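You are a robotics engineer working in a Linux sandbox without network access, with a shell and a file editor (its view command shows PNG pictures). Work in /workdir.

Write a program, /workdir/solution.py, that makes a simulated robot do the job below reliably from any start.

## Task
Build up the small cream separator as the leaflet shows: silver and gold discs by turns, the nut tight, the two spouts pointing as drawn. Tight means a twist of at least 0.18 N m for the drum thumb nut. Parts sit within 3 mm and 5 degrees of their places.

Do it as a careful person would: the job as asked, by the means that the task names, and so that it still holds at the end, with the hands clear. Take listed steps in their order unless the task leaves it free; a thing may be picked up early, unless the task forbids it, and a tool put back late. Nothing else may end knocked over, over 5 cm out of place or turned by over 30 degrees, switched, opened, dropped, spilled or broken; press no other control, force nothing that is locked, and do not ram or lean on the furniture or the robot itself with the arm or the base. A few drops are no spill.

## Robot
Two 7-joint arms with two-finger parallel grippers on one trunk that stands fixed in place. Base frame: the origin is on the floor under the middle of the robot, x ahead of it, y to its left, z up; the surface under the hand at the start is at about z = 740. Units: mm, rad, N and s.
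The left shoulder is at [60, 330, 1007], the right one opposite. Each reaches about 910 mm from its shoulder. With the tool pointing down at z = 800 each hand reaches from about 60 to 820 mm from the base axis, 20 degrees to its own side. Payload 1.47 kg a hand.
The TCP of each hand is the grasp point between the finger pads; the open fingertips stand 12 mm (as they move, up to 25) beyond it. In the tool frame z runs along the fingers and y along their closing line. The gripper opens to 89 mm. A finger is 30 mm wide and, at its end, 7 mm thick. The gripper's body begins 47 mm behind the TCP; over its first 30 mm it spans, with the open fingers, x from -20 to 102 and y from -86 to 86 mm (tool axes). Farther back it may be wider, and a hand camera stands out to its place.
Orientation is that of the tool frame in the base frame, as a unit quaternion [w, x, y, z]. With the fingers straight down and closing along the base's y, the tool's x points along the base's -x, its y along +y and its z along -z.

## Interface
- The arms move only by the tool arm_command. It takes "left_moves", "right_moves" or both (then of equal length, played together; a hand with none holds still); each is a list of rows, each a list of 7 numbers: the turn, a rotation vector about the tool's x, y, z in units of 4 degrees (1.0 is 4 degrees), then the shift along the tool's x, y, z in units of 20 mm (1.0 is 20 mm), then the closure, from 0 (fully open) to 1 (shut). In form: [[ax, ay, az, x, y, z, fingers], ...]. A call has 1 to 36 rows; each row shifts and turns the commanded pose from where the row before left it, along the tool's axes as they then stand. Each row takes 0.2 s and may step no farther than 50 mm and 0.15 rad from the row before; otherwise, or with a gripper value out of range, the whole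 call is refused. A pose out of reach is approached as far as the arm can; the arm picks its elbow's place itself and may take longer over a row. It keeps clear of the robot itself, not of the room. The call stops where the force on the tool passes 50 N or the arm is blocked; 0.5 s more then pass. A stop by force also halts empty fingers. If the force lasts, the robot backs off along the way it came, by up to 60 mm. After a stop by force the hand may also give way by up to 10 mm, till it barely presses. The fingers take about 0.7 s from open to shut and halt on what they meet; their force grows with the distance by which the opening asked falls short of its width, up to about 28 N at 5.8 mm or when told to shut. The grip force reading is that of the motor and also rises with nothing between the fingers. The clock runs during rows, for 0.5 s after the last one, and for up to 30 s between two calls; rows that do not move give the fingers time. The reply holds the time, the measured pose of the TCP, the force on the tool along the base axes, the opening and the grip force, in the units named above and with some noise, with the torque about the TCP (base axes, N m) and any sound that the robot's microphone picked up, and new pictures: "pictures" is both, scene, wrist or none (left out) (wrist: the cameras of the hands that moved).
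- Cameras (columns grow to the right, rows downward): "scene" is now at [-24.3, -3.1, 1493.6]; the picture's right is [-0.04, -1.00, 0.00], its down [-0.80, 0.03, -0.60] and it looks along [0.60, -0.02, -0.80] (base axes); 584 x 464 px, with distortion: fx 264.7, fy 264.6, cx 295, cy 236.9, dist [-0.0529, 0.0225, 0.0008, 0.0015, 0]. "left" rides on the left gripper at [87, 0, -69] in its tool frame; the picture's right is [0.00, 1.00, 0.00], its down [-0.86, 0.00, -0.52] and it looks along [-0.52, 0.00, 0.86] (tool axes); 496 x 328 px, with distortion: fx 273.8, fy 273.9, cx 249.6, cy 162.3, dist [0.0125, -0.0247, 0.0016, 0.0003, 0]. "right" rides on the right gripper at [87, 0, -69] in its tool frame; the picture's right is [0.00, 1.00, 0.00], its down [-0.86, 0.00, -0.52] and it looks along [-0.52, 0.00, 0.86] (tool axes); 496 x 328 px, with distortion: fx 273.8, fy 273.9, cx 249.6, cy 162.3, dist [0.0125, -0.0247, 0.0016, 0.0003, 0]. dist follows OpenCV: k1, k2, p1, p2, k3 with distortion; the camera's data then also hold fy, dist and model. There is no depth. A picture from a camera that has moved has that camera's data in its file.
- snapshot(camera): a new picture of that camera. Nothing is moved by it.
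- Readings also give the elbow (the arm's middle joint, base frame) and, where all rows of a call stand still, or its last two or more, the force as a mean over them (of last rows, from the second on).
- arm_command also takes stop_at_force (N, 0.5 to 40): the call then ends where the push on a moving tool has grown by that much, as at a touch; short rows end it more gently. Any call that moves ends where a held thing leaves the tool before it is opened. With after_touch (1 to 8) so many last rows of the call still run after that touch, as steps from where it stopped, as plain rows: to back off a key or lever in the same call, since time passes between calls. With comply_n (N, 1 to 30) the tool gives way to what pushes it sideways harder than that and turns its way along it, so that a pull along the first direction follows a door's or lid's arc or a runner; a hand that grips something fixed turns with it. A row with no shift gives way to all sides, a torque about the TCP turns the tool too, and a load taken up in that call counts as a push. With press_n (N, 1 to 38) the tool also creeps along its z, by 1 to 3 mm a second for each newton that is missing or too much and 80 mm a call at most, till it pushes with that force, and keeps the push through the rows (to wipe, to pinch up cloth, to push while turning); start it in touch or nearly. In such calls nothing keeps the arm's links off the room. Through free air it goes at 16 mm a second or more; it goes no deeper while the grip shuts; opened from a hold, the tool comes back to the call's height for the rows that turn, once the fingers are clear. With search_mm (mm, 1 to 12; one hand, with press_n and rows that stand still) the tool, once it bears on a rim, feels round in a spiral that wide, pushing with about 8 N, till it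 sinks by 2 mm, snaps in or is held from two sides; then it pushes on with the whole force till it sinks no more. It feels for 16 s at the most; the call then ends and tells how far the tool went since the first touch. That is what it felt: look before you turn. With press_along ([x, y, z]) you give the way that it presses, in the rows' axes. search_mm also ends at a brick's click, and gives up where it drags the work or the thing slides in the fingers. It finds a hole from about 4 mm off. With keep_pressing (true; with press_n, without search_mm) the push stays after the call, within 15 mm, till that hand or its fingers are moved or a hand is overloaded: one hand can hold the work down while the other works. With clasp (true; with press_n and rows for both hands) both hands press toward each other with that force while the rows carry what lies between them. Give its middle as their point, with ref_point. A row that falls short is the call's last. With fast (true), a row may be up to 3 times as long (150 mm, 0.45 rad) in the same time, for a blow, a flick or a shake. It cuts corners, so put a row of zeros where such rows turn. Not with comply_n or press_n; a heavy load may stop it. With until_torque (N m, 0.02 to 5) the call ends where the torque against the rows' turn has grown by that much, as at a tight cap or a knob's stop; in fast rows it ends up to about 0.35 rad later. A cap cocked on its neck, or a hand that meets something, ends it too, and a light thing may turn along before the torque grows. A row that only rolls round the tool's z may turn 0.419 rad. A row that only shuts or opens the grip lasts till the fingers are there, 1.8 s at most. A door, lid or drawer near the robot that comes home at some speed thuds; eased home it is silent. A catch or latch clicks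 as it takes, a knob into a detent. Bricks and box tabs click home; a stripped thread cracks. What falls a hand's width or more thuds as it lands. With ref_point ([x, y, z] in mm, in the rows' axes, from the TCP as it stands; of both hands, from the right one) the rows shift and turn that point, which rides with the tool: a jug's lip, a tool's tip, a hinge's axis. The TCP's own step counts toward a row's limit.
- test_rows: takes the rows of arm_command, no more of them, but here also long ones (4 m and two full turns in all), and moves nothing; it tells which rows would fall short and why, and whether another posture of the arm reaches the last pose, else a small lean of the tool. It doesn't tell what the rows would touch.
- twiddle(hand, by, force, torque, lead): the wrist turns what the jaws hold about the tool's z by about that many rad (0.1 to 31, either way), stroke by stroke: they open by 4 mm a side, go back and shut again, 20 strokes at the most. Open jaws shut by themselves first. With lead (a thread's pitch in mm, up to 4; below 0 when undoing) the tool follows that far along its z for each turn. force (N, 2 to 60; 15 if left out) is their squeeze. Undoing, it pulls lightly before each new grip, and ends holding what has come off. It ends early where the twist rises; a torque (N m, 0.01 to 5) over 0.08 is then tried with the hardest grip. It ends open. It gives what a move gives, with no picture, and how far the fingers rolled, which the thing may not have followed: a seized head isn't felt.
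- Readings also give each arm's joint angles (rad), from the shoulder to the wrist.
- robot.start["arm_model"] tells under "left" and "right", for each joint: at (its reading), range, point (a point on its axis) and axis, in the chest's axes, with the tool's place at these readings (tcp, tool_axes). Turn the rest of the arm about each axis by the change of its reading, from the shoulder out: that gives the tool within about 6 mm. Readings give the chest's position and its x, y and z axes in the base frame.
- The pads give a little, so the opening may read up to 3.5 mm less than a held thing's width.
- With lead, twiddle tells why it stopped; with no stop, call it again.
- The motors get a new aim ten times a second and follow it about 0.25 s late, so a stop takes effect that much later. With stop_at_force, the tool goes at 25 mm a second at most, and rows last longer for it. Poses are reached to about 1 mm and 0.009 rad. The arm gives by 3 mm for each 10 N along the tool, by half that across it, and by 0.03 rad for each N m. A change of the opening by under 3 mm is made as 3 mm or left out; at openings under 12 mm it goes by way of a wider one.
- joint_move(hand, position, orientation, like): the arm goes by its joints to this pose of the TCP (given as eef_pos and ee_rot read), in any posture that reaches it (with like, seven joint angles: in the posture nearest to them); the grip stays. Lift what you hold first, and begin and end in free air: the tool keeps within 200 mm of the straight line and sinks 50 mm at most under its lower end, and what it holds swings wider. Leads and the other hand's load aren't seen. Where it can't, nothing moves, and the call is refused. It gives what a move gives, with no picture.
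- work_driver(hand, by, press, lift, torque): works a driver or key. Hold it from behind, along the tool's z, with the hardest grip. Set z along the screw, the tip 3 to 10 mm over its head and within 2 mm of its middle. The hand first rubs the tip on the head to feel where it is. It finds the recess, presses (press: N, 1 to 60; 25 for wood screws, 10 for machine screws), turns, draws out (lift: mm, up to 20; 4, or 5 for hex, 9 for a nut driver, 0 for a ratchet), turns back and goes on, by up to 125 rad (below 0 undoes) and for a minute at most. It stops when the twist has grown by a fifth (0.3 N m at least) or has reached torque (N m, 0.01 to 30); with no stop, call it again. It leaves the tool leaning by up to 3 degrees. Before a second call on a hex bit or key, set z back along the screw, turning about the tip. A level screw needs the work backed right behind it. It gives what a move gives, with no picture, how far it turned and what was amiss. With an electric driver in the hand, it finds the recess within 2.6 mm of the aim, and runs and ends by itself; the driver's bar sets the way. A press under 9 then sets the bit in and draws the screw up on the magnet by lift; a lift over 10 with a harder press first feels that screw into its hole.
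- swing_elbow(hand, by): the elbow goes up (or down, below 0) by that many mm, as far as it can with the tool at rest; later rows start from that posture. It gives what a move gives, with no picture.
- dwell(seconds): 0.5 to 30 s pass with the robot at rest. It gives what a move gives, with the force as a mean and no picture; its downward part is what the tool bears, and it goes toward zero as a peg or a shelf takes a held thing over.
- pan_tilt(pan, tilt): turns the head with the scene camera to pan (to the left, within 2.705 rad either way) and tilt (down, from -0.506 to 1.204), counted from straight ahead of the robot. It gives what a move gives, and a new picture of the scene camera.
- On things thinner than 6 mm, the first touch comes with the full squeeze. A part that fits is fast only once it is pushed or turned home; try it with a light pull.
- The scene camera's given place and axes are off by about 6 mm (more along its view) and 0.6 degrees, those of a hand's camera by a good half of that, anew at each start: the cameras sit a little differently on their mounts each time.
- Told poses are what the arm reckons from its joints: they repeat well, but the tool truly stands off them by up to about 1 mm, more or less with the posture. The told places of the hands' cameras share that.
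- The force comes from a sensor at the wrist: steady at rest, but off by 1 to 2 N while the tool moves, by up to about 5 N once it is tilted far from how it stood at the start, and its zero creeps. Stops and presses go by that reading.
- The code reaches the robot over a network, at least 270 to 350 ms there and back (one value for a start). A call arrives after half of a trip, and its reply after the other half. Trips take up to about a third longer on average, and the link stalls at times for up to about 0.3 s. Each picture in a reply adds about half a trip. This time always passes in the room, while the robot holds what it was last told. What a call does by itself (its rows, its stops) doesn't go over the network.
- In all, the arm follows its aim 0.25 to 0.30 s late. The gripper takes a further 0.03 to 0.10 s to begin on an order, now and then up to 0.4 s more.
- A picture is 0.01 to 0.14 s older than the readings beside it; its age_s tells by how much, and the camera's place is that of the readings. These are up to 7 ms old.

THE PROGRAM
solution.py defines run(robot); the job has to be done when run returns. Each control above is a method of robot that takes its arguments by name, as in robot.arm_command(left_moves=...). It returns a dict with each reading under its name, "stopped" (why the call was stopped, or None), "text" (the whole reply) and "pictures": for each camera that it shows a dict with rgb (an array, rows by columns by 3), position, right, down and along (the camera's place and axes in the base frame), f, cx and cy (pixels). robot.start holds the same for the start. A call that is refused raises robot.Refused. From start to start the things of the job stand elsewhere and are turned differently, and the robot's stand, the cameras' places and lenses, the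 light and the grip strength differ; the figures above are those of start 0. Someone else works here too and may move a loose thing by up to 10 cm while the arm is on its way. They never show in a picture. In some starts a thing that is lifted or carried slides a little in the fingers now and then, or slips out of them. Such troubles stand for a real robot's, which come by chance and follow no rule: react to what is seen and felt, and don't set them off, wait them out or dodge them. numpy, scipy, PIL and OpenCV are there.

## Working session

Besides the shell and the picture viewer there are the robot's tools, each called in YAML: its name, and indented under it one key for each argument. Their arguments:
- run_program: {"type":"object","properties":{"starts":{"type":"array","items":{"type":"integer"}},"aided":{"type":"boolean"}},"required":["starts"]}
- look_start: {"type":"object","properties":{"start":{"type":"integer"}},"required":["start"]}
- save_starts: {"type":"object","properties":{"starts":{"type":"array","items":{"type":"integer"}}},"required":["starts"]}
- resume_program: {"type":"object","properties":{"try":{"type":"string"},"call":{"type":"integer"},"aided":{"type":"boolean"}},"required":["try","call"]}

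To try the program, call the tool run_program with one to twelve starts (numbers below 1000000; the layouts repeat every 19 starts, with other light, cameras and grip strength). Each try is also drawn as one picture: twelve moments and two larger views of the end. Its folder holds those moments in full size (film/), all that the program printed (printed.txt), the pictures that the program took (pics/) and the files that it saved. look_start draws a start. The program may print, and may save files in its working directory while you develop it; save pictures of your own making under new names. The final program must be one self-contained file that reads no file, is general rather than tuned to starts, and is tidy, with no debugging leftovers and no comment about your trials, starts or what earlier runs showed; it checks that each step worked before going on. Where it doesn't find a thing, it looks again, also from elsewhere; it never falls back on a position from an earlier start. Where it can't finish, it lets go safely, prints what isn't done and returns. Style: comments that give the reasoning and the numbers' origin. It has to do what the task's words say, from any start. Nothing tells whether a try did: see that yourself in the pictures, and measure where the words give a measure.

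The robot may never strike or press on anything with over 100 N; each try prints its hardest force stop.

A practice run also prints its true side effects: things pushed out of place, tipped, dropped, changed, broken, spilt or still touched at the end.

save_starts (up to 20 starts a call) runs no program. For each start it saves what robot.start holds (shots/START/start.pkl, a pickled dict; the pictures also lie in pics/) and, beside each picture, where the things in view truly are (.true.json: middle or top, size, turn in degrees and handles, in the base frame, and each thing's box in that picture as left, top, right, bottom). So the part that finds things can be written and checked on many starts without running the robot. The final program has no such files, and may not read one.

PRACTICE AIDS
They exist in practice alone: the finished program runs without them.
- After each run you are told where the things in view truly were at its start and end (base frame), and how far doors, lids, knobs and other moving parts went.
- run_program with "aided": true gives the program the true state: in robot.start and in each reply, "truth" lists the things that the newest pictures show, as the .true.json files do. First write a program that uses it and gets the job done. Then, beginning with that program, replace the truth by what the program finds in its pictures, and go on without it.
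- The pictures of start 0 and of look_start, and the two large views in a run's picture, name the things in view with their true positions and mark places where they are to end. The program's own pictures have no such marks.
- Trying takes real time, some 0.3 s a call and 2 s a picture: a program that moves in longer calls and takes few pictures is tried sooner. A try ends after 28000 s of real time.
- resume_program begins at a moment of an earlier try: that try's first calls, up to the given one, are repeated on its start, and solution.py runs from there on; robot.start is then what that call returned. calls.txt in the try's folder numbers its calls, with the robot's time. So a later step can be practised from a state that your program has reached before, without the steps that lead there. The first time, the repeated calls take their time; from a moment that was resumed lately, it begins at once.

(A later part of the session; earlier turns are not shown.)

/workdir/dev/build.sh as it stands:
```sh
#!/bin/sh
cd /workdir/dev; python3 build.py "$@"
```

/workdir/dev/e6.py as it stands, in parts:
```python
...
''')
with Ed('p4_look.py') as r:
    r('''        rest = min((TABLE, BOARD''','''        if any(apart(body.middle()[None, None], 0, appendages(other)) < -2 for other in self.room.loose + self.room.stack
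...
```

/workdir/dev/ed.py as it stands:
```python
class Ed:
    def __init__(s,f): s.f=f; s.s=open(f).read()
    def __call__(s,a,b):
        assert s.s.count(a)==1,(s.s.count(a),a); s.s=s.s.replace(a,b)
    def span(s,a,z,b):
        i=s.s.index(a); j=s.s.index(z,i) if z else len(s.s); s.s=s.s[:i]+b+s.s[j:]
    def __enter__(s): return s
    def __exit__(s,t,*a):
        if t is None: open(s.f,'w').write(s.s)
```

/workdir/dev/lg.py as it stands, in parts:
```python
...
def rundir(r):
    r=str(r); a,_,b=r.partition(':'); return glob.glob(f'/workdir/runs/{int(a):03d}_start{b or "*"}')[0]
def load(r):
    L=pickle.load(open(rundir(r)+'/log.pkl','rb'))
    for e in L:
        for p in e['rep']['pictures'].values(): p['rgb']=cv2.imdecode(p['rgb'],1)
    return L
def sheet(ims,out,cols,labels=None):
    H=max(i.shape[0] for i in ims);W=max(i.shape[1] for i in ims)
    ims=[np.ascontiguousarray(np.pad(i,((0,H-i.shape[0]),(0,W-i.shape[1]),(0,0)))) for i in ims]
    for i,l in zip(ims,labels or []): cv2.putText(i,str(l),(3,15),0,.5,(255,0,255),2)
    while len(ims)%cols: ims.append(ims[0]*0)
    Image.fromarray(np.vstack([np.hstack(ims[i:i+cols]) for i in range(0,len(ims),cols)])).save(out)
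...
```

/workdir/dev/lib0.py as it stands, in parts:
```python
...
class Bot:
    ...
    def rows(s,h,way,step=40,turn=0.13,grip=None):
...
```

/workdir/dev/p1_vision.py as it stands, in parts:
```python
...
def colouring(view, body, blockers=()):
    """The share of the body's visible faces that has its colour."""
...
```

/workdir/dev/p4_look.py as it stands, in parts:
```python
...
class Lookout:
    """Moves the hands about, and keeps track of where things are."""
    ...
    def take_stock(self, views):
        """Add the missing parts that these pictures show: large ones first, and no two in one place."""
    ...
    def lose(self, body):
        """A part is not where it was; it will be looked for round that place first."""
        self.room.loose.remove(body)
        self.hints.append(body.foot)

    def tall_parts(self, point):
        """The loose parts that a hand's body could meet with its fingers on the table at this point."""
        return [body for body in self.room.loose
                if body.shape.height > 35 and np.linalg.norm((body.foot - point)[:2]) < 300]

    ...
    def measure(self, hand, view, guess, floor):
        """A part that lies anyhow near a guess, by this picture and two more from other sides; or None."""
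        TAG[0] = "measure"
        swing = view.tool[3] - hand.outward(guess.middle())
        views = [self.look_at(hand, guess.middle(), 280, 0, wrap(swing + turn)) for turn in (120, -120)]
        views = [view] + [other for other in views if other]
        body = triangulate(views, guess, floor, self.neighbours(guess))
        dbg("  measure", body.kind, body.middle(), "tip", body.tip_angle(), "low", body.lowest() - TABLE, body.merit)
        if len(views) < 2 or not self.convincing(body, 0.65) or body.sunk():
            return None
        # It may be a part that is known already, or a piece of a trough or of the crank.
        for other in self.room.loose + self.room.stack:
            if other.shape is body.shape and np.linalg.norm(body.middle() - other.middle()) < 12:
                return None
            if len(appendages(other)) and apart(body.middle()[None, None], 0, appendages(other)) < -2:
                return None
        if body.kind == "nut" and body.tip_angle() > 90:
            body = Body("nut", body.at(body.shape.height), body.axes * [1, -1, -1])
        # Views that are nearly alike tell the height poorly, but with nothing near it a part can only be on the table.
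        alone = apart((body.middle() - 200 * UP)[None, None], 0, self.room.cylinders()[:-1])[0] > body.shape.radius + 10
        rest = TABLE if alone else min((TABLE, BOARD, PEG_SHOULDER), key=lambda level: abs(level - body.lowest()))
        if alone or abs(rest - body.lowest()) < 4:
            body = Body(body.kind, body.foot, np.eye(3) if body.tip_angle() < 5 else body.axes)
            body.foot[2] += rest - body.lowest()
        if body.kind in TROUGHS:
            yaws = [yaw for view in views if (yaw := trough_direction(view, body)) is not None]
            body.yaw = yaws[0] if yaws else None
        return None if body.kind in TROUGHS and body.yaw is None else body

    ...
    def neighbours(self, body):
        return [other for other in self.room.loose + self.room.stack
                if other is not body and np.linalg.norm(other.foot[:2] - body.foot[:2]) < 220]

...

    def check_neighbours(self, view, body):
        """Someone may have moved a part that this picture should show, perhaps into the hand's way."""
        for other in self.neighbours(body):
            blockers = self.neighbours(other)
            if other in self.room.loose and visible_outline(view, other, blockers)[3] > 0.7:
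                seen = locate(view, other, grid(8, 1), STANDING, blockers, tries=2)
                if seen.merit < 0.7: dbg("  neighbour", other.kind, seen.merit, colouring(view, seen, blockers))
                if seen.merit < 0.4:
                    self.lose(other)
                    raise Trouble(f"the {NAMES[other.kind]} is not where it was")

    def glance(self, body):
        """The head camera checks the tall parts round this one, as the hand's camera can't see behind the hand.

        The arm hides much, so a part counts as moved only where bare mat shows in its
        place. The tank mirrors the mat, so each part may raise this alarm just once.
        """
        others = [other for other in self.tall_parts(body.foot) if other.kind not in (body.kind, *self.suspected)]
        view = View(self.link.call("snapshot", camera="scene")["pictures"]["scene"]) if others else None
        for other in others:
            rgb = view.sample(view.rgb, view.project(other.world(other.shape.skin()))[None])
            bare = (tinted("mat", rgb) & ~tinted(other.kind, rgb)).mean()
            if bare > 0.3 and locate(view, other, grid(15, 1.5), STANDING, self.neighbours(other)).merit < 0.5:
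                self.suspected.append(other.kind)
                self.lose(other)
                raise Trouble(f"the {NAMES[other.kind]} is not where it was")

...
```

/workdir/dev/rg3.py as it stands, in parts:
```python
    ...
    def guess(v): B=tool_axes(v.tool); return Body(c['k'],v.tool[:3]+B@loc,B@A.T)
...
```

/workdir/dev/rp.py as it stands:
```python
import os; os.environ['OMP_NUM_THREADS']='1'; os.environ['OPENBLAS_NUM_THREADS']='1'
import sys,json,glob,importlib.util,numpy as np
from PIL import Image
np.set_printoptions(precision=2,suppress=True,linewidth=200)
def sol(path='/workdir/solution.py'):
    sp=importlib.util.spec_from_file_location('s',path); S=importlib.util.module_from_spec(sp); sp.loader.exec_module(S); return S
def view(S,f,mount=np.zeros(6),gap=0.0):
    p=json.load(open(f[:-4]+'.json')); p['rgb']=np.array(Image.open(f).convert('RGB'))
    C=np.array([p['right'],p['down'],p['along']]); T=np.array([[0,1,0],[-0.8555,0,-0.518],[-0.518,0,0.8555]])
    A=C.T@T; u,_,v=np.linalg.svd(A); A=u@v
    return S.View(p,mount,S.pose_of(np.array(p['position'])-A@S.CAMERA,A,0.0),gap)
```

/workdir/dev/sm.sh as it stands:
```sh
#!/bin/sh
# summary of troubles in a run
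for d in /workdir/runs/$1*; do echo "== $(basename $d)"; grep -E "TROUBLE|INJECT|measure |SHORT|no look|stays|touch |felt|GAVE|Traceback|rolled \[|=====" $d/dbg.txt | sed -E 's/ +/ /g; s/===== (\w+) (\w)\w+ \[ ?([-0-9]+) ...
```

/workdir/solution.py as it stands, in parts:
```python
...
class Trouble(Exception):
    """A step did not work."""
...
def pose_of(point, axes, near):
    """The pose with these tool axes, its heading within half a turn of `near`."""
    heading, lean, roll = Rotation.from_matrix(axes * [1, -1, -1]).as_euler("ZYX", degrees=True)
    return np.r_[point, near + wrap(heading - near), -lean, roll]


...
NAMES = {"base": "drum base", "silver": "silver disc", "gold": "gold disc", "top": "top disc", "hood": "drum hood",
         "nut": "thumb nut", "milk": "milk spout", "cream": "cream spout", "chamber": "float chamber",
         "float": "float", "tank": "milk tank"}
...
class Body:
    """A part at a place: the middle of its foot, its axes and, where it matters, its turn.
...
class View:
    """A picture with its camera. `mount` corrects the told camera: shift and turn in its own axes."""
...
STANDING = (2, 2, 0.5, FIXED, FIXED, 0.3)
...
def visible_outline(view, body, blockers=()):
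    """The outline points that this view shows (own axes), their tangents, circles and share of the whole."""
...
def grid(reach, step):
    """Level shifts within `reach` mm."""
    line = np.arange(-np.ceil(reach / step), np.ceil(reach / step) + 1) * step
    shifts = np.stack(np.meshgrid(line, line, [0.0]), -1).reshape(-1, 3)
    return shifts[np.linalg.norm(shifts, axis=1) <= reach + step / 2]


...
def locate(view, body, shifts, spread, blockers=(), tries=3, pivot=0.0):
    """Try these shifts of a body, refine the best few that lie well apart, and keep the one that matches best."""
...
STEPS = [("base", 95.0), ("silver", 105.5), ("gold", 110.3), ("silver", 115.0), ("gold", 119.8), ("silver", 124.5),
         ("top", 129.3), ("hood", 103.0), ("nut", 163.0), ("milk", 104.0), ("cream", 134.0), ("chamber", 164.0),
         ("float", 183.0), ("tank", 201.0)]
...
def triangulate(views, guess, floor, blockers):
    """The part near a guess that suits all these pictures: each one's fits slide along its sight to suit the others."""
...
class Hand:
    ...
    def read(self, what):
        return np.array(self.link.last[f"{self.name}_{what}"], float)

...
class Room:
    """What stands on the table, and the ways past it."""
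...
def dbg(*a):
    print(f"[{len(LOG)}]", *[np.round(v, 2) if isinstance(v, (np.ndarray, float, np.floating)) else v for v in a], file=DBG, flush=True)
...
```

run_program:
  starts: [112,113,114,115,116,117,118,119]

```text
start 112: the program ran to its end; ended at 1706 s after 468 calls; force stops 0; side effects: none; picture: runs/043_start112/film.png
truly, at the start (base frame, mm): drum base middle [453.0, -41.0, 779.0], turned -79.0 degrees; cone disc middle [514.0, 292.0, 771.0], turned -79.0 degrees; cone disc middle [411.0, 362.0, 771.0], turned -79.0 degrees; cone disc middle [444.0, 189.0, 771.0], turned -79.0 degrees; cone disc middle [531.0, 206.0, 771.0], turned -79.0 degrees; cone disc middle [427.0, 275.0, 771.0], turned -79.0 degrees; top disc middle [497.0, 379.0, 775.0], turned -79.0 degrees; drum hood middle [348.0, -90.0, 770.0], turned 147.0 degrees; milk spout middle [418.0, -333.0, 759.0], turned -97.0 degrees; cream spout middle [583.0, -279.0, 759.0], turned -72.0 degrees; float chamber middle [572.0, -570.0, 762.0], turned -16.0 degrees; float middle [716.0, -198.0, 752.0], turned 105.0 degrees; milk tank middle [712.0, 253.0, 794.0], turned -156.0 degrees; drum thumb nut middle [542.0, 54.0, 746.0], turned 15.0 degrees; peg board middle [471.0, 284.0, 760.0], turned -79.0 degrees; separator stand crank middle [652.0, -50.0, 781.0], turned to 0.0 degrees (shut 0.0, open 360.0)
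truly, at the end (base frame, mm): milk spout middle [527.0, -26.0, 863.0], turned 135.0 degrees; cream spout middle [526.0, -73.0, 893.0], turned -136.0 degrees; float chamber middle [551.0, -51.0, 926.0], turned 30.0 degrees; milk tank middle [551.0, -51.0, 995.0], turned -127.0 degrees; separator stand crank middle [652.0, -50.0, 781.0], turned to 0.0 degrees (shut 0.0, open 360.0)
truly, parts that move: separator stand crank turns from 0 (shut) to 360 (open) degrees: 0 at the start, 0 to 0 on the way, 0 at the end
calls 468 cpu 183.9

start 113: the program ran to its end; ended at 1714 s after 436 calls; force stops 0; side effects: none; picture: runs/043_start113/film.png
truly, at the start (base frame, mm): drum base middle [478.0, -17.0, 779.0], turned -67.0 degrees; cone disc middle [550.0, 186.0, 771.0], turned -99.0 degrees; cone disc middle [477.0, 287.0, 771.0], turned -99.0 degrees; cone disc middle [449.0, 114.0, 771.0], turned -99.0 degrees; cone disc middle [536.0, 99.0, 771.0], turned -99.0 degrees; cone disc middle [463.0, 201.0, 771.0], turned -99.0 degrees; top disc middle [564.0, 273.0, 775.0], turned -99.0 degrees; drum hood middle [473.0, -121.0, 770.0], turned -109.0 degrees; milk spout middle [439.0, -311.0, 759.0], turned 79.0 degrees; cream spout middle [625.0, -300.0, 759.0], turned 58.0 degrees; float chamber middle [594.0, -580.0, 762.0], turned 86.0 degrees; float middle [465.0, -468.0, 752.0], turned 144.0 degrees; milk tank middle [792.0, 110.0, 794.0], turned 26.0 degrees; drum thumb nut middle [591.0, 13.0, 746.0], turned -115.0 degrees; peg board middle [507.0, 193.0, 760.0], turned -99.0 degrees; separator stand crank middle [702.0, -100.0, 781.0], turned to 0.0 degrees (shut 0.0, open 360.0)
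truly, at the end (base frame, mm): milk spout middle [578.0, -77.0, 863.0], turned 135.0 degrees; cream spout middle [577.0, -123.0, 893.0], turned -135.0 degrees; float chamber middle [599.0, -101.0, 926.0], turned 140.0 degrees; milk tank middle [600.0, -100.0, 995.0], turned 4.0 degrees
truly, parts that move: separator stand crank turns from 0 (shut) to 360 (open) degrees: 0 at the start, 0 to 0 on the way, 0 at the end
calls 436 cpu 211.8

start 114: the program ran to its end; ended at 2412 s after 486 calls; force stops 0; side effects: none; picture: runs/043_start114/film.png
truly, at the start (base frame, mm): drum base middle [410.0, 112.0, 779.0], turned 74.0 degrees; cone disc middle [485.0, 314.0, 771.0], turned -110.0 degrees; cone disc middle [431.0, 426.0, 771.0], turned -110.0 degrees; cone disc middle [372.0, 261.0, 771.0], turned -110.0 degrees; cone disc middle [455.0, 231.0, 771.0], turned -110.0 degrees; cone disc middle [402.0, 343.0, 771.0], turned -110.0 degrees; top disc middle [514.0, 396.0, 775.0], turned -110.0 degrees; drum hood middle [409.0, -40.0, 770.0], turned -78.0 degrees; milk spout middle [408.0, -219.0, 759.0], turned -87.0 degrees; cream spout middle [589.0, -114.0, 760.0], turned 176.0 degrees; float chamber middle [492.0, -398.0, 762.0], turned -10.0 degrees; float middle [641.0, -352.0, 752.0], turned 78.0 degrees; milk tank middle [798.0, 233.0, 794.0], turned 46.0 degrees; drum thumb nut middle [525.0, 149.0, 746.0], turned -61.0 degrees; separator stand crank middle [652.0, 0.0, 781.0], turned to 0.0 degrees (shut 0.0, open 360.0); peg board middle [443.0, 328.0, 760.0], turned -110.0 degrees
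truly, at the end (base frame, mm): milk spout middle [528.0, 23.0, 863.0], turned 135.0 degrees; cream spout middle [527.0, -23.0, 893.0], turned -135.0 degrees; float chamber middle [550.0, -1.0, 926.0], turned 32.0 degrees; milk tank middle [550.0, 0.0, 995.0], turned 17.0 degrees; separator stand crank middle [652.0, 0.0, 781.0], turned to 0.0 degrees (shut 0.0, open 360.0)
truly, parts that move: separator stand crank turns from 0 (shut) to 360 (open) degrees: 0 at the start, 0 to 0 on the way, 0 at the end
gave up silver
calls 486 cpu 503.3

start 115: the program ran to its end; ended at 2114 s after 513 calls; force stops 0; side effects: none; picture: runs/043_start115/film.png
truly, at the start (base frame, mm): drum base middle [636.0, -55.0, 779.0], turned 158.0 degrees; cone disc middle [413.0, 195.0, 771.0], turned -96.0 degrees; cone disc middle [335.0, 292.0, 771.0], turned -96.0 degrees; cone disc middle [316.0, 117.0, 771.0], turned -96.0 degrees; cone disc middle [403.0, 107.0, 771.0], turned -96.0 degrees; cone disc middle [325.0, 204.0, 771.0], turned -96.0 degrees; top disc middle [422.0, 282.0, 775.0], turned -96.0 degrees; drum hood middle [362.0, -87.0, 770.0], turned -31.0 degrees; milk spout middle [354.0, -312.0, 759.0], turned 140.0 degrees; cream spout middle [572.0, -277.0, 759.0], turned 118.0 degrees; float chamber middle [372.0, -524.0, 762.0], turned -131.0 degrees; float middle [615.0, -474.0, 752.0], turned -20.0 degrees; milk tank middle [659.0, 218.0, 794.0], turned -96.0 degrees; drum thumb nut middle [537.0, 39.0, 746.0], turned -44.0 degrees; peg board middle [369.0, 199.0, 760.0], turned -96.0 degrees; separator stand crank middle [602.0, -100.0, 781.0], turned to 0.0 degrees (shut 0.0, open 360.0)
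truly, at the end (base frame, mm): milk spout middle [477.0, -77.0, 863.0], turned 135.0 degrees; cream spout middle [477.0, -123.0, 893.0], turned -135.0 degrees; float chamber middle [501.0, -100.0, 926.0], turned -72.0 degrees; milk tank middle [501.0, -99.0, 995.0], turned -100.0 degrees; separator stand crank middle [602.0, -100.0, 781.0], turned to -0.0 degrees (shut 0.0, open 360.0)
truly, parts that move: separator stand crank turns from 0 (shut) to 360 (open) degrees: 0 at the start, 0 to 0 on the way, -0 at the end
calls 513 cpu 311.2

start 116: the program ran to its end; ended at 1190 s after 328 calls; force stops 0; side effects: none; picture: runs/043_start116/film.png
truly, at the start (base frame, mm): drum base middle [429.0, -51.0, 779.0], turned -92.0 degrees; cone disc middle [526.0, 154.0, 771.0], turned -90.0 degrees; cone disc middle [438.0, 241.0, 771.0], turned -90.0 degrees; cone disc middle [438.0, 65.0, 771.0], turned -90.0 degrees; cone disc middle [526.0, 66.0, 771.0], turned -90.0 degrees; cone disc middle [438.0, 153.0, 771.0], turned -90.0 degrees; top disc middle [526.0, 242.0, 775.0], turned -90.0 degrees; drum hood middle [724.0, -17.0, 770.0], turned 121.0 degrees; milk spout middle [447.0, -206.0, 759.0], turned 80.0 degrees; cream spout middle [711.0, -259.0, 759.0], turned -93.0 degrees; float chamber middle [489.0, -602.0, 762.0], turned 23.0 degrees; float middle [671.0, -399.0, 752.0], turned -160.0 degrees; milk tank middle [806.0, 225.0, 794.0], turned -150.0 degrees; drum thumb nut middle [641.0, 65.0, 746.0], turned 158.0 degrees; peg board middle [482.0, 153.0, 760.0], turned -90.0 degrees
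truly, at the end (base frame, mm): milk spout middle [577.0, -126.0, 863.0], turned 134.0 degrees; cream spout middle [578.0, -173.0, 893.0], turned -135.0 degrees; float chamber middle [600.0, -150.0, 926.0], turned 64.0 degrees; milk tank middle [600.0, -150.0, 995.0], turned 176.0 degrees
truly, parts that move: separator stand crank turns from 0 (shut) to 360 (open) degrees: 0 at the start, 0 to 0 on the way, 0 at the end
calls 328 cpu 112.9

start 117: the program ran to its end; ended at 1685 s after 477 calls; force stops 0; side effects: none; picture: runs/043_start117/film.png
truly, at the start (base frame, mm): drum base middle [524.0, -147.0, 779.0], turned -25.0 degrees; cone disc middle [581.0, 196.0, 771.0], turned -87.0 degrees; cone disc middle [488.0, 279.0, 771.0], turned -87.0 degrees; cone disc middle [497.0, 103.0, 771.0], turned -87.0 degrees; cone disc middle [585.0, 108.0, 771.0], turned -87.0 degrees; cone disc middle [493.0, 191.0, 771.0], turned -87.0 degrees; top disc middle [576.0, 283.0, 775.0], turned -87.0 degrees; drum hood middle [486.0, -253.0, 770.0], turned 71.0 degrees; milk spout middle [511.0, -396.0, 759.0], turned -180.0 degrees; cream spout middle [730.0, -329.0, 759.0], turned -160.0 degrees; float chamber middle [489.0, -544.0, 762.0], turned 171.0 degrees; float middle [784.0, -461.0, 752.0], turned -84.0 degrees; milk tank middle [908.0, 171.0, 794.0], turned 68.0 degrees; drum thumb nut middle [546.0, -26.0, 746.0], turned -127.0 degrees; peg board middle [537.0, 193.0, 760.0], turned -87.0 degrees
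truly, at the end (base frame, mm): milk spout middle [626.0, -77.0, 863.0], turned 135.0 degrees; cream spout middle [627.0, -123.0, 893.0], turned -135.0 degrees; float chamber middle [651.0, -101.0, 926.0], turned -151.0 degrees; milk tank middle [650.0, -100.0, 995.0], turned 48.0 degrees
truly, parts that move: separator stand crank turns from 0 (shut) to 360 (open) degrees: 0 at the start, 0 to 0 on the way, -0 at the end
calls 477 cpu 189.3

start 118: the program ran to its end; ended at 1299 s after 368 calls; force stops 0; side effects: none; picture: runs/043_start118/film.png
truly, at the start (base frame, mm): drum base middle [722.0, 67.0, 779.0], turned 114.0 degrees; cone disc middle [477.0, 66.0, 771.0], turned -89.0 degrees; cone disc middle [388.0, 153.0, 771.0], turned -89.0 degrees; cone disc middle [390.0, -23.0, 771.0], turned -89.0 degrees; cone disc middle [478.0, -22.0, 771.0], turned -89.0 degrees; cone disc middle [389.0, 65.0, 771.0], turned -89.0 degrees; top disc middle [476.0, 154.0, 775.0], turned -89.0 degrees; drum hood middle [447.0, -172.0, 770.0], turned 50.0 degrees; milk spout middle [404.0, -371.0, 759.0], turned -89.0 degrees; cream spout middle [632.0, -340.0, 759.0], turned 18.0 degrees; float chamber middle [427.0, -589.0, 762.0], turned 78.0 degrees; float middle [652.0, -488.0, 752.0], turned -1.0 degrees; milk tank middle [689.0, 247.0, 794.0], turned -167.0 degrees; drum thumb nut middle [767.0, -49.0, 746.0], turned -103.0 degrees; peg board middle [433.0, 66.0, 760.0], turned -89.0 degrees; separator stand crank middle [652.0, -150.0, 781.0], turned to 0.0 degrees (shut 0.0, open 360.0)
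truly, at the end (base frame, mm): milk spout middle [528.0, -127.0, 863.0], turned 135.0 degrees; cream spout middle [527.0, -174.0, 893.0], turned -134.0 degrees; float chamber middle [551.0, -150.0, 926.0], turned 126.0 degrees; milk tank middle [552.0, -151.0, 995.0], turned 156.0 degrees
truly, parts that move: separator stand crank turns from 0 (shut) to 360 (open) degrees: 0 at the start, 0 to 0 on the way, 0 at the end
calls 368 cpu 126.5

start 119: the program ran to its end; ended at 1612 s after 417 calls; force stops 0; side effects: none; picture: runs/043_start119/film.png
truly, at the start (base frame, mm): drum base middle [423.0, -84.0, 779.0], turned -87.0 degrees; cone disc middle [558.0, 109.0, 771.0], turned -96.0 degrees; cone disc middle [479.0, 205.0, 771.0], turned -96.0 degrees; cone disc middle [462.0, 30.0, 771.0], turned -96.0 degrees; cone disc middle [549.0, 21.0, 771.0], turned -96.0 degrees; cone disc middle [470.0, 117.0, 771.0], turned -96.0 degrees; top disc middle [567.0, 196.0, 775.0], turned -96.0 degrees; drum hood middle [448.0, -221.0, 770.0], turned -5.0 degrees; milk spout middle [465.0, -399.0, 759.0], turned -51.0 degrees; cream spout middle [690.0, -317.0, 759.0], turned -73.0 degrees; float chamber middle [500.0, -635.0, 762.0], turned 64.0 degrees; float middle [710.0, -473.0, 752.0], turned 58.0 degrees; milk tank middle [758.0, 204.0, 794.0], turned 126.0 degrees; drum thumb nut middle [784.0, -68.0, 746.0], turned 78.0 degrees; peg board middle [514.0, 113.0, 760.0], turned -96.0 degrees
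truly, at the end (base frame, mm): milk spout middle [577.0, -127.0, 863.0], turned 134.0 degrees; cream spout middle [577.0, -173.0, 893.0], turned -135.0 degrees; float chamber middle [600.0, -151.0, 926.0], turned 108.0 degrees; milk tank middle [600.0, -150.0, 995.0], turned 94.0 degrees; peg board middle [514.0, 113.0, 760.0], turned -96.0 degrees
truly, parts that move: separator stand crank turns from 0 (shut) to 360 (open) degrees: 0 at the start, 0 to 0 on the way, 0 at the end
calls 417 cpu 222.9
```

```bash
cd /workdir/dev; grep -c INJECT ../runs/043*/dbg.txt | tr '\n' ' '; echo; cat ../runs/043*/dbg.txt | grep -E "TROUBLE" | grep -v "injected\|left the tool" | sed -E 's/^\[[0-9]+\] //' | cut -c1-90 | sort | uniq -c; cat ../runs/043*/dbg.txt | grep INJECT | awk '{print $3}' | sort | uniq -c | tr '\n' ' '; ./sm.sh 043_start114 | head -50
```

```text
../runs/043_start112/dbg.txt:6 ../runs/043_start113/dbg.txt:6 ../runs/043_start114/dbg.txt:3 ../runs/043_start115/dbg.txt:6 ../runs/043_start116/dbg.txt:3 ../runs/043_start117/dbg.txt:5 ../runs/043_start118/dbg.txt:4 ../runs/043_start119/dbg.txt:8 
      1 TROUBLE the cream spout does not sit right 
      1 TROUBLE the drum base is not where it was 
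      1 TROUBLE the hand met something over the gold disc 
      1 TROUBLE the milk spout is not where it was 
      2 TROUBLE the milk tank is not where it was 
      4 TROUBLE the silver disc is not where it was 
      2 TROUBLE the silver disc was not found 
      4 base       1 chamber       1 cream       4 float       6 gold       4 hood       5 milk       4 nut       8 silver       1 tank       3 top == 043_start114
[28] =base:l(410,111)
[34] INJECT base 3
[35] !! left hand stopped short (injected slip) 
[44] measure base [411.9 108.4 779.5] tip 0.0 low 0.6 0.9
[45] =base:l(411,108)
[59] =silver:l(483,312)
[64] INJECT silver 14
[65] !! left hand stopped short (injected slip) 
[78] measure silver [ 454.0 -171.7 765.8] tip 81.3 low -3.0 0.6
[80] measure silver [301.5 67.0 769.7] tip 106.1 low 4.7 0.2
[85] measure silver [303.5 90.5 812.5] tip 89.8 low 44.5 0.2
[87] measure silver [318.6 155.1 799.3] tip 68.9 low 30.2 0.2
[91] measure silver [ 256.4 -109.4 760.9] tip 129.7 low 3.7 0.3
[93] measure silver [ 442.7 -206.9 772.8] tip 102.9 low 7.0 0.7
[93] =silver:l(401,342)
[149] =silver:r(453,-203)
[161] measure silver [ 432.7 -263.3 774.9] tip 85.4 low 6.3 0.5
[163] measure silver [ 352.4 -294.8 766.0] tip 113.4 low 3.0 0.5
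[166] measure silver [ 395.9 -369.3 771.6 ] tip 96.6 low 4.5 0.6
[166] =silver:r(404,-373)
[167] !! silver disc is not where it was 
[176] measure silver [ 436.3 -269.6 767.4] tip 88.3 low -0.8 0.6
[176] =silver:r(447,-267)
[177] !! silver disc is not where it was 
[185] measure silver [ 383.4 -230.9 777.6] tip 74.2 low 8.5 0.5
[187] measure silver [ 434.8 -281.6 767.3] tip 97.9 low 0.5 0.5
[190] measure silver [ 367.8 -318.5 770.0] tip 91.4 low 2.2 0.5
[198] measure silver [261.5 81.8 771.8 ] tip 79.3 low 2.7 0.2
[200] measure silver [ 282.5 -101.9 772.5 ] tip 66.6 low 3.5 0.2
[206] measure silver [ 399.9 -374.1 773.0] tip 87.7 low 4.7 0.5
[208] measure silver [ 425.2 -300.2 781.2] tip 92.9 low 13.6 0.5
[216] measure silver [249.2 135.3 752.2] tip 127.7 low -5.7 0.3
[224] measure silver [ 388.8 -230.5 754.7] tip 131.9 low -1.5 0.5
[227] !! silver disc was not found 
[235] measure silver [ 356.4 -240.5 771.3] tip 92.5 low 3.6 0.4
[237] measure silver [ 400.6 -364.6 770.3] tip 96.4 low 3.2 0.5
[241] measure silver [ 437.1 -267.7 764.8] tip 86.3 low -3.6 0.5
[243] measure silver [ 396.1 -317.1 779. ] tip 103.4 low 13.3 0.5
[247] measure silver [ 353.8 -305.8 771.7] tip 74.7 low 2.5 0.4
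[255] measure silver [ 402.1 -232.8 775.9] tip 89.4 low 7.8 0.4
[258] measure silver [567.9 16.0 854.1] tip 124.3 low 94.8 0.2
[264] measure silver [ 371.4 -312.9 785.5] tip 67.2 low 16.5 0.4
[267] measure silver [ 266.7 -118.7 765.1] tip 93.9 low -2.3 0.3
[271] measure silver [ 392.9 -366.3 757.1 ] tip 133.1 low 1.2 0.6
[278] measure silver [277.1 61.4 762.3] tip 121.5 low 2.0 0.2
[280] measure silver [285.7 56.4 770.9] tip 62.4 low 2.3 0.2
[287] measure silver [304.2 -82.0 766.8] tip 113.2 low 3.7 0.2
[290] measure silver [ 821.4 -454.4 793.3 ] tip 87.3 low 24.9 0.2
[292] measure silver [617.8 49.2 759.4] tip 130.8 low 2.6 0.2
```

```bash
cd /workdir/dev; grep -E "milk|GAVE" ../runs/043_start114/dbg.txt | head -12 | cut -c1-220; sed -n '/^\[64\]/,/^\[94\]/p' ../runs/043_start114/dbg.txt | cut -c1-200 | head -40; python3 lg.py 43:114 62-93 0.55 5
```

```text
[27]   stock milk [ 405. -186.  740.] 1.0
[324] GAVE UP silver
[340] TROUBLE the milk spout is not where it was 
[345] search ['milk'] [ 405.47 -186.04  740.  ] 0
[346]   stock milk [ 388. -275.  740.] 1.0
[388] ===== milk right [ 415.86 -228.2   788.89  149.48    0.      0.  ] [558.08 -54.46 892.69   9.23   0.     0.  ] -42.44
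[390] look milk [ 0.2   0.39 -0.36] 0.97 1.0
[395] INJECT milk 8
[401] search ['milk'] [ 415.8 -176.3  740. ] 0
[402]   strays milk [([375.0, -204.0, 759.0], 1.0), ([409.0, -210.0, 759.0], 0.69)]
[405]   measure milk [ 374.82 -203.99  758.17] tip 0.13 low -0.95 0.99
[405] ===== milk right [ 426.44 -220.98  788.76   71.78    0.      0.  ] [528.4  -50.94 892.69 -22.72   0.     0.  ] -46.91
[64] held [-0.05  0.17 -0.78] tip 2.52 0.73 0.54 0.96 54.0
[64] INJECT silver 14
[65]   TEXT arm_command ['heard: thud, thud']
[65] TROUBLE the left hand stopped short (injected slip) 
[71] check silver [0.   0.   4.15] tip 0.38 0.0 0.98
[72] check silver [ 0.   -0.    5.03] tip 0.59 0.0 0.99
[73] check silver [ 0.   -0.    5.14] tip 0.37 0.0 0.98
[73] search ['silver'] [447.3  80.2 740. ] 0
[74]   strays silver []
[74] search ['silver'] [549.37  -0.86 740.  ] 0
[76]   strays silver [([818.0, -83.0, 770.0], 0.43), ([839.0, -89.0, 748.0], 0.41), ([406.0, -11.0, 748.0], 0.67), ([449.0, -200.0, 748.0], 0.92), ([290.0, 74.0, 748.0], 0.72)]
[78]   measure silver [ 454.04 -171.75  765.88] tip 81.32 low -3.04 0.6
[80]   measure silver [301.54  67.01 769.75] tip 106.12 low 4.73 0.25
[80] search ['silver'] [447.3  80.2 740. ] 80
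[82]   strays silver [([277.0, 105.0, 748.0], 0.74), ([286.0, 172.0, 748.0], 0.67)]
[85]   measure silver [303.57  90.56 812.58] tip 89.85 low 44.56 0.28
[87]   measure silver [318.66 155.19 799.34] tip 68.92 low 30.26 0.21
[87] search ['silver'] [549.37  -0.86 740.  ] 80
[89]   strays silver [([299.0, -52.0, 748.0], 0.6), ([250.0, -97.0, 748.0], 0.94), ([446.0, -255.0, 748.0], 0.61)]
[91]   measure silver [ 256.47 -109.49  760.92] tip 129.75 low 3.72 0.37
[93]   measure silver [ 442.75 -206.99  772.82] tip 102.91 low 7.03 0.71
[93] ===== silver left [401.08 342.43 777.09   2.06   0.     0.  ] [549.37  -0.86 875.02   5.92   0.     0.  ] -53.13
[95] look silver [ 0.2   0.38 -0.07] 0.99 1.0
[97] down 0.99 0.81
[98] gap 55.3 24.6 [0.5 0.1 1. ]
[98] shut [-0.45 -0.73  0.  ] 0.97 0.13
[99] held [-0.   -0.03  0.26] tip 1.12 0.98 0.76 0.97 55.3
[100] held [-0.25  0.23  0.17] tip 1.55 0.97 0.86 0.97 54.3
[101] held [ 0.02  0.22 -0.05] tip 1.46 0.97 0.91 0.97 54.3
[104] placed 0.67 [0.4 0.2 1. ] 54.0 [0. 0. 0.]
[107] check silver [-0.   -0.01 -0.42] tip 0.3 0.94 0.97
[107] ===== gold left [430.9  425.   777.08  14.34   0.     0.  ] [549.37  -0.86 875.02   5.92   0.     0.  ] -54.1
[107] unwind [ -6.88  40.79  60.28  81.42 -35.81  78.21  20.4 ] [ 275.   309.7 1212. ]
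[110] look gold [-0.23  0.37 -0.03] 1.0 0.99
[112] down 0.98 0.81
[113] gap 55.7 24.0 [ 0.  -0.2  1.1]
[113] shut [-0.4   0.32  0.  ] 0.95 0.12
[114] held [ 0.51 -0.03  0.03] tip 0.21 0.96 0.5 0.95 55.7
[115] held [ 0.35 -0.11 -0.03] tip 0.41 0.96 0.94 0.95 55.7
[116] held [ 0.23 -0.22  0.2 ] tip 0.44 0.98 0.68 0.95 55.7
```

View /workdir/tmp/a.png

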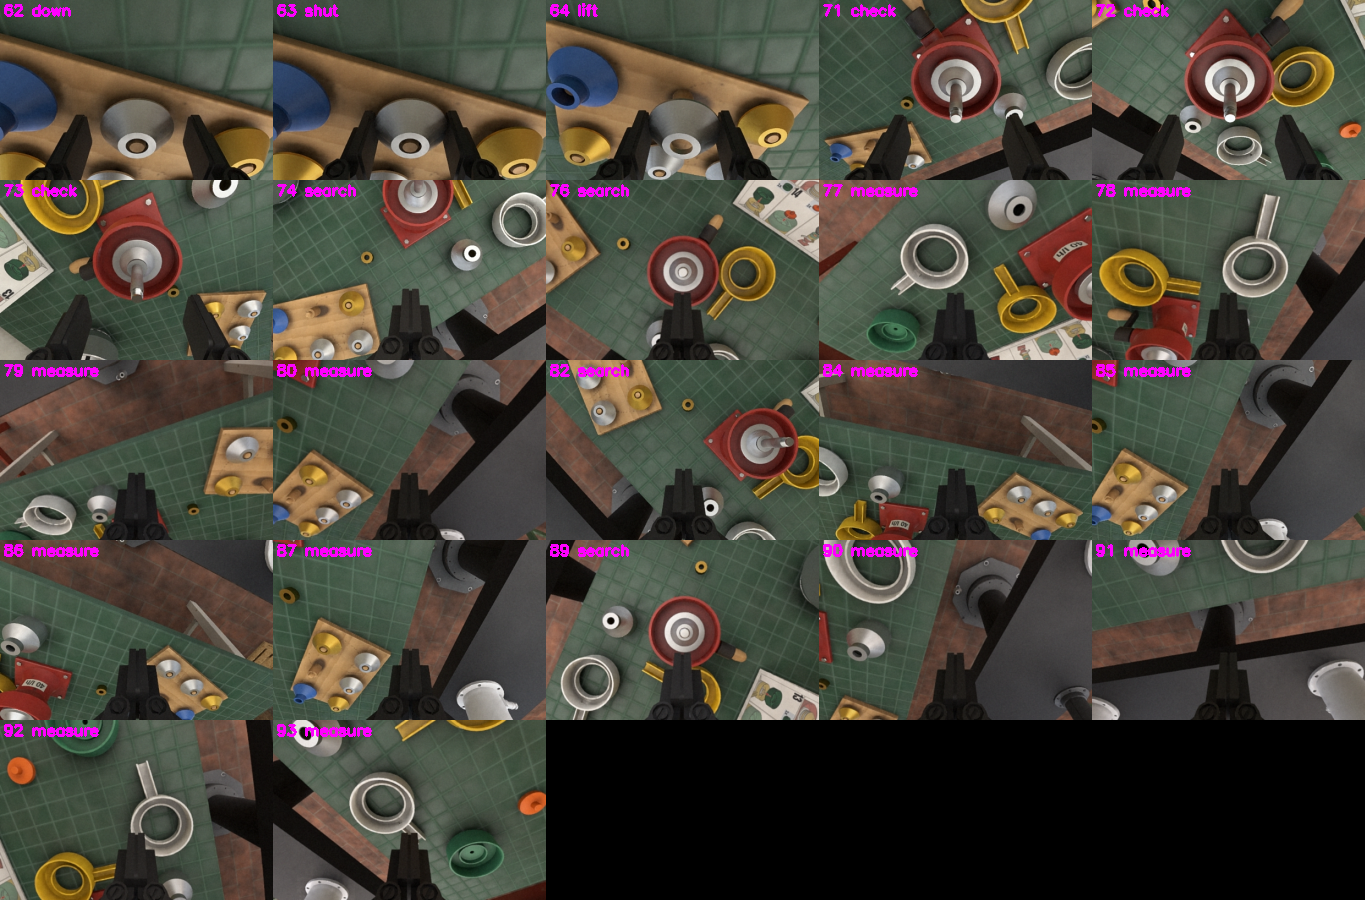

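```bash
cd /workdir/dev; ls ../runs/043_start114/film | tr '\n' ' '; python3 - <<'E'
from lg import *
fs=sorted(glob.glob('/workdir/runs/043_start114/film/*.png'))
print(len(fs),Image.open(fs[0]).size)
ims=[np.array(Image.open(f).convert('RGB')) for f in (fs[2],fs[3],fs[4],fs[11])]
sheet(ims,'/workdir/tmp/a.png',2)
L=load('43:114')
for e in L:
    if e['n'] in (64,65): print(e['n'],e['rep']['left_eef_pos'],e['rep']['text'][-300:])
E
```

```text
00_0s.png 01_54s.png 02_119s.png 03_254s.png 04_408s.png 05_608s.png 06_887s.png 07_1108s.png 08_1388s.png 09_1811s.png 10_2073s.png 11_2412s.png 12 (640, 400)
64 [482.7, 313.0, 808.4] ht_joint angles: [-0.658, -0.396, -0.026, 2.136, -0.005, 1.401, 0.016]
right_elbow: [8.1, -292.0, 1297.9]
left joints allow a turn about the tool's z of: [3.84, -2.967]
chest position: [-0.0, 0.2, 1006.9]
chest axes: [[1.0, 0.0, 0.0], [0.0, 1.0, 0.0], [0.0, 0.0, 1.0]]
head pan, tilt: [-0.098, 0.918]
65 [447.3, 80.2, 950.6] 0.658, -0.396, -0.026, 2.136, -0.005, 1.401, 0.016]
right_elbow: [8.1, -292.0, 1297.9]
left joints allow a turn about the tool's z of: [2.618, -3.316]
chest position: [-0.0, 0.2, 1006.9]
chest axes: [[1.0, 0.0, 0.0], [0.0, 1.0, 0.0], [0.0, 0.0, 1.0]]
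head pan, tilt: [-0.098, 0.918]
heard: thud, thud
```

View /workdir/tmp/a.png

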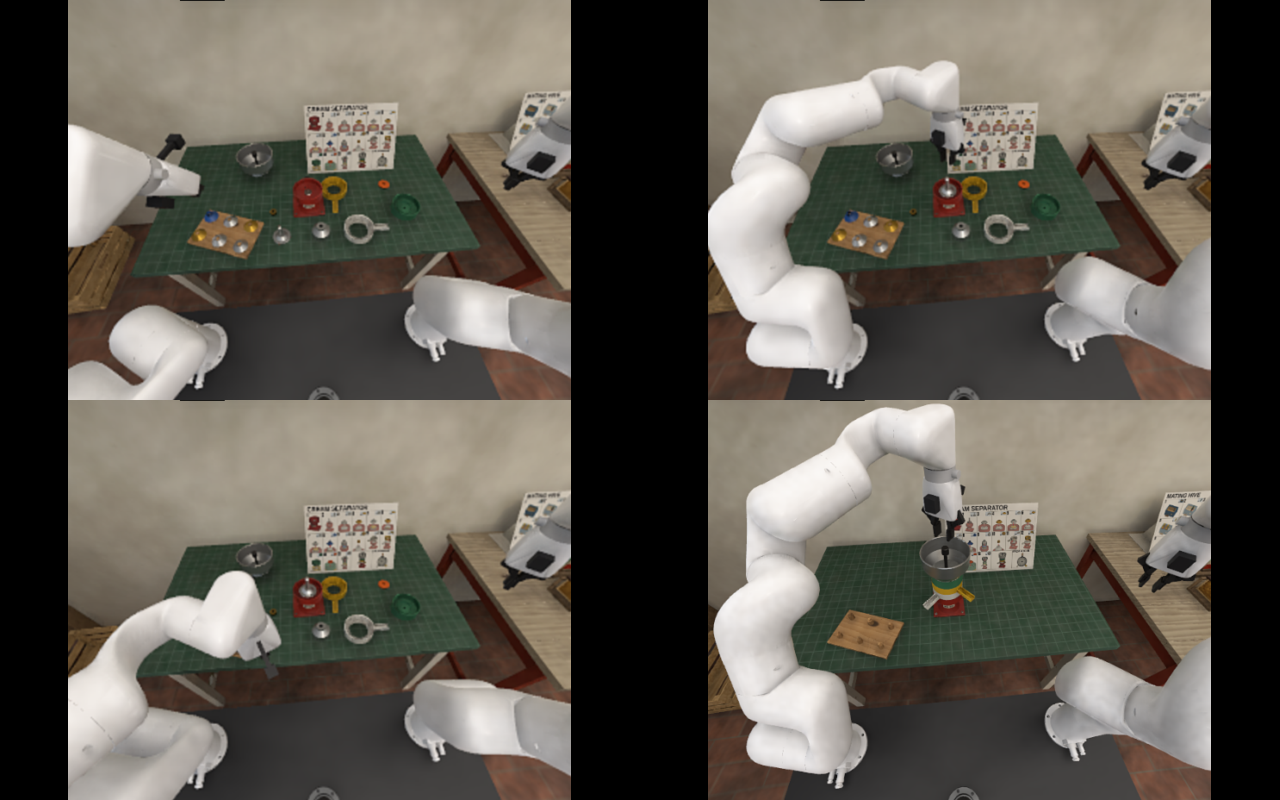

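```bash
cd /workdir/dev; sed -n '/^\[149\] =====/,/^\[160\]/p' ../runs/043_start114/dbg.txt | cut -c1-160 | head -12; grep -n "def check_neighbours" -A 13 p4_look.py
cat > /tmp/e.py <<'E'
from ed import Ed
import re
s=open('p4_look.py').read()
a=s.index('    def check_neighbours'); b=s.index('    def glance')
s=s[:a]+'''    def has_gone(self, view, body):
        """Whether this picture should show a part, but does not."""
        blockers = self.neighbours(body)
        return (visible_outline(view, body, blockers)[3] > 0.7
                and locate(view, body, grid(8, 1), STANDING, blockers, tries=2).merit < 0.4)

    def check_neighbours(self, view, body):
        """Someone may have moved a part that this picture should show, perhaps into the hand's way."""
        for other in self.neighbours(body):
            if other in self.room.loose and self.has_gone(view, other):
                self.lose(other)
                raise Trouble(f"the {NAMES[other.kind]} is not where it was")

'''+s[b:]
open('p4_look.py','w').write(s)
with Ed('p4_look.py') as r:
    r('''        body = triangulate(views, guess, floor, self.neighbours(guess))
''','''        # The rim of a large part that someone has moved here could pass for the missing one.
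        for other in self.tall_parts(guess.foot):
            if any(self.has_gone(one, other) for one in views):
                dbg("  GONE", other.kind)
                self.lose(other)
                self.take_stock(views)
                if any(new.kind == other.kind and np.linalg.norm(new.foot - other.foot) > 8 for new in self.room.loose):
                    return None
        body = triangulate(views, guess, floor, self.neighbours(guess))
''')
E
PYTHONPATH=.:$PYTHONPATH python3 /tmp/e.py; ./build.sh final=1; awk 'length>120' ../solution.py | wc -l
cat > /tmp/t.py <<'E'
from rp import *
from lg import load,rundir
import pickle
S=sol()
# every measuring view of the runs: which tall parts would count as gone?
for run in [f'43:{s}' for s in range(112,120)]+['41:97']:
    L=load(run); ST=pickle.load(open(rundir(run)+'/states.pkl','rb')); n=0; out=[]
    for e in L:
        if e['tag']!='measure' or not e['rep']['pictures']: continue
        s=ST[max(k for k in ST if k<=e['n'])]
        (name,p),=e['rep']['pictures'].items(); rep=e['rep']
        ax=S.Rotation.from_quat(np.roll(rep[name+'_ee_rot'],-1)).as_matrix()
        v=S.View(p,np.array(s['mounts'][name=='right']),S.pose_of(np.array(rep[name+'_eef_pos']),ax,0),rep[name+'_finger_gap'])
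        B=lambda v:[S.Body(k,f,np.array(a),y) for k,f,a,y in v]
        job=S.Lookout.__new__(S.Lookout); job.room=S.Room([]); job.room.stack=B(s['stack']); job.room.loose=B(s['loose'])
        now=S.STEPS[len(job.room.stack)-1][0]
        for o in job.tall_parts(v.eye+280*v.axes[2]):
            if o.kind!=now:
                n+=1
                if job.has_gone(v,o): out.append((e['n'],o.kind))
    print(run,n,out[:14],flush=True)
E
PYTHONPATH=.:$PYTHONPATH python3 /tmp/t.py; grep -H "not where" ../runs/043*/dbg.txt ../runs/041_start97/dbg.txt | grep -v silver | cut -c9-100
```

```text
[149] ===== silver right [ 453.61 -203.32  828.13   18.67    8.      0.  ] [ 496.91 -228.32  828.13   18.67    8.      0.  ] -26.7
[151] look silver [ 1.57 -6.78  0.08] 0.51 0.98
[155] drag [ 0.14  0.26 -7.78 -0.09 -0.03  0.19] [ 0.3 -0.4  0.3]
[156] dragged [ 1.83 -6.6  -8.9  -0.1  -0.03  0.23] [ 0.4 -0.3  0.3]
[157] search ['silver'] [ 437.45 -209.55  740.  ] 0
[158]   strays silver [([354.0, -319.0, 748.0], 0.83), ([435.0, -272.0, 748.0], 0.89)]
[161]   measure silver [ 432.76 -263.31  774.91] tip 85.44 low 6.34 0.54
[163]   measure silver [ 352.49 -294.86  766.05] tip 113.48 low 3.06 0.51
[163] search ['silver'] [ 498.75 -234.92  740.  ] 0
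[164]   strays silver [([393.0, -342.0, 748.0], 0.9), ([295.0, -70.0, 748.0], 0.67)]
[166]   measure silver [ 395.91 -369.36  771.6 ] tip 96.69 low 4.58 0.66
[166] ===== silver right [ 404.64 -373.01  781.43    5.05    5.08   17.95] [ 520.   -260.    768.17    8.63  -35.      0.  ] 1.25
271:    def check_neighbours(self, view, body):
272-        """Someone may have moved a part that this picture should show, perhaps into the hand's way."""
273-        for other in self.neighbours(body):
274-            blockers = self.neighbours(other)
275-            if other in self.room.loose and visible_outline(view, other, blockers)[3] > 0.7:
276-                seen = locate(view, other, grid(8, 1), STANDING, blockers, tries=2)
277-                if seen.merit < 0.7: dbg("  neighbour", other.kind, seen.merit, colouring(view, seen, blockers))
278-                if seen.merit < 0.4:
279-                    self.lose(other)
280-                    raise Trouble(f"the {NAMES[other.kind]} is not where it was")
281-
282-    def glance(self, body):
283-        """The head camera checks the tall parts round this one, as the hand's camera can't see behind the hand.
284-
0
43:112 24 []
43:113 20 []
43:114 212 [(159, 'milk'), (162, 'milk'), (175, 'milk'), (176, 'milk'), (184, 'milk'), (185, 'milk'), (186, 'milk'), (187, 'milk'), (190, 'milk'), (200, 'milk'), (205, 'milk'), (206, 'milk'), (208, 'milk'), (223, 'milk')]
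43:115 67 []
43:116 12 []
43:117 24 []
43:118 9 []
43:119 33 []
41:97 2 []
043_start112/dbg.txt:[450] TROUBLE the milk tank is not where it was 
043_start113/dbg.txt:[31] TROUBLE the drum base is not where it was 
043_start113/dbg.txt:[105] TROUBLE the milk tank is not where it was 
043_start114/dbg.txt:[340] TROUBLE the milk spout is not where it was 
```

```bash
cd /workdir/dev; cat > /tmp/t.py <<'E'
from rp import *
from lg import load,rundir
import pickle
S=sol(); rows=[]
for run in [f'43:{s}' for s in range(112,120)]+['41:97']:
    L=load(run); ST=pickle.load(open(rundir(run)+'/states.pkl','rb'))
    for e in L:
        if e['tag']!='measure' or not e['rep']['pictures']: continue
        s=ST[max(k for k in ST if k<=e['n'])]
        (name,p),=e['rep']['pictures'].items(); rep=e['rep']
        ax=S.Rotation.from_quat(np.roll(rep[name+'_ee_rot'],-1)).as_matrix()
        v=S.View(p,np.array(s['mounts'][name=='right']),S.pose_of(np.array(rep[name+'_eef_pos']),ax,0),rep[name+'_finger_gap'])
        B=lambda v:[S.Body(k,f,np.array(a),y) for k,f,a,y in v]
        job=S.Lookout.__new__(S.Lookout); job.room=S.Room([]); job.room.stack=B(s['stack']); job.room.loose=B(s['loose'])
        now=S.STEPS[len(job.room.stack)-1][0]
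        for o in job.tall_parts(v.eye+280*v.axes[2]):
            if o.kind!=now:
                bl=job.neighbours(o); sh=S.visible_outline(v,o,bl)[3]
                if sh>0.5:
                    f=S.locate(v,o,S.grid(8,1),S.STANDING,bl,tries=2)
                    rows.append((run,e['n'],o.kind,round(float(sh),2),round(f.merit,2),round(S.colouring(v,f,bl),2)))
moved=[r for r in rows if r[0]=='43:114' and r[2]=='milk']
print([r[1:2]+r[3:] for r in moved][:16])
rest=sorted([r for r in rows if r not in moved],key=lambda r:r[4]); print(len(rest),rest[:10])
E
PYTHONPATH=.:$PYTHONPATH python3 /tmp/t.py
```

```text
[(77, 1.0, 0.98, 1.0), (78, 0.97, 0.98, 1.0), (79, 1.03, 0.87, 1.0), (90, 0.68, 0.98, 1.0), (92, 0.84, 0.99, 1.0), (93, 1.0, 0.99, 1.0), (159, 0.93, 0.2, 0.16), (161, 0.68, 0.28, 0.25), (162, 0.92, 0.24, 0.23), (175, 0.87, 0.17, 0.19), (176, 0.71, 0.25, 0.14), (184, 1.0, 0.22, 0.15), (185, 0.95, 0.22, 0.16), (186, 0.97, 0.21, 0.13), (187, 0.72, 0.25, 0.13), (190, 0.97, 0.25, 0.14)]
152 [('43:112', 121, 'cream', 1.0, 0.57, 0.9), ('43:112', 191, 'cream', 1.09, 0.58, 0.97), ('43:112', 320, 'milk', 0.63, 0.63, 1.0), ('43:115', 317, 'tank', 0.68, 0.69, 1.0), ('43:112', 376, 'cream', 0.63, 0.72, 1.0), ('43:112', 123, 'hood', 0.88, 0.8, 1.0), ('43:115', 319, 'tank', 0.63, 0.8, 1.0), ('43:112', 193, 'hood', 0.88, 0.81, 1.0), ('43:115', 161, 'tank', 0.62, 0.82, 1.0), ('43:115', 135, 'tank', 0.5, 0.83, 1.0)]
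```

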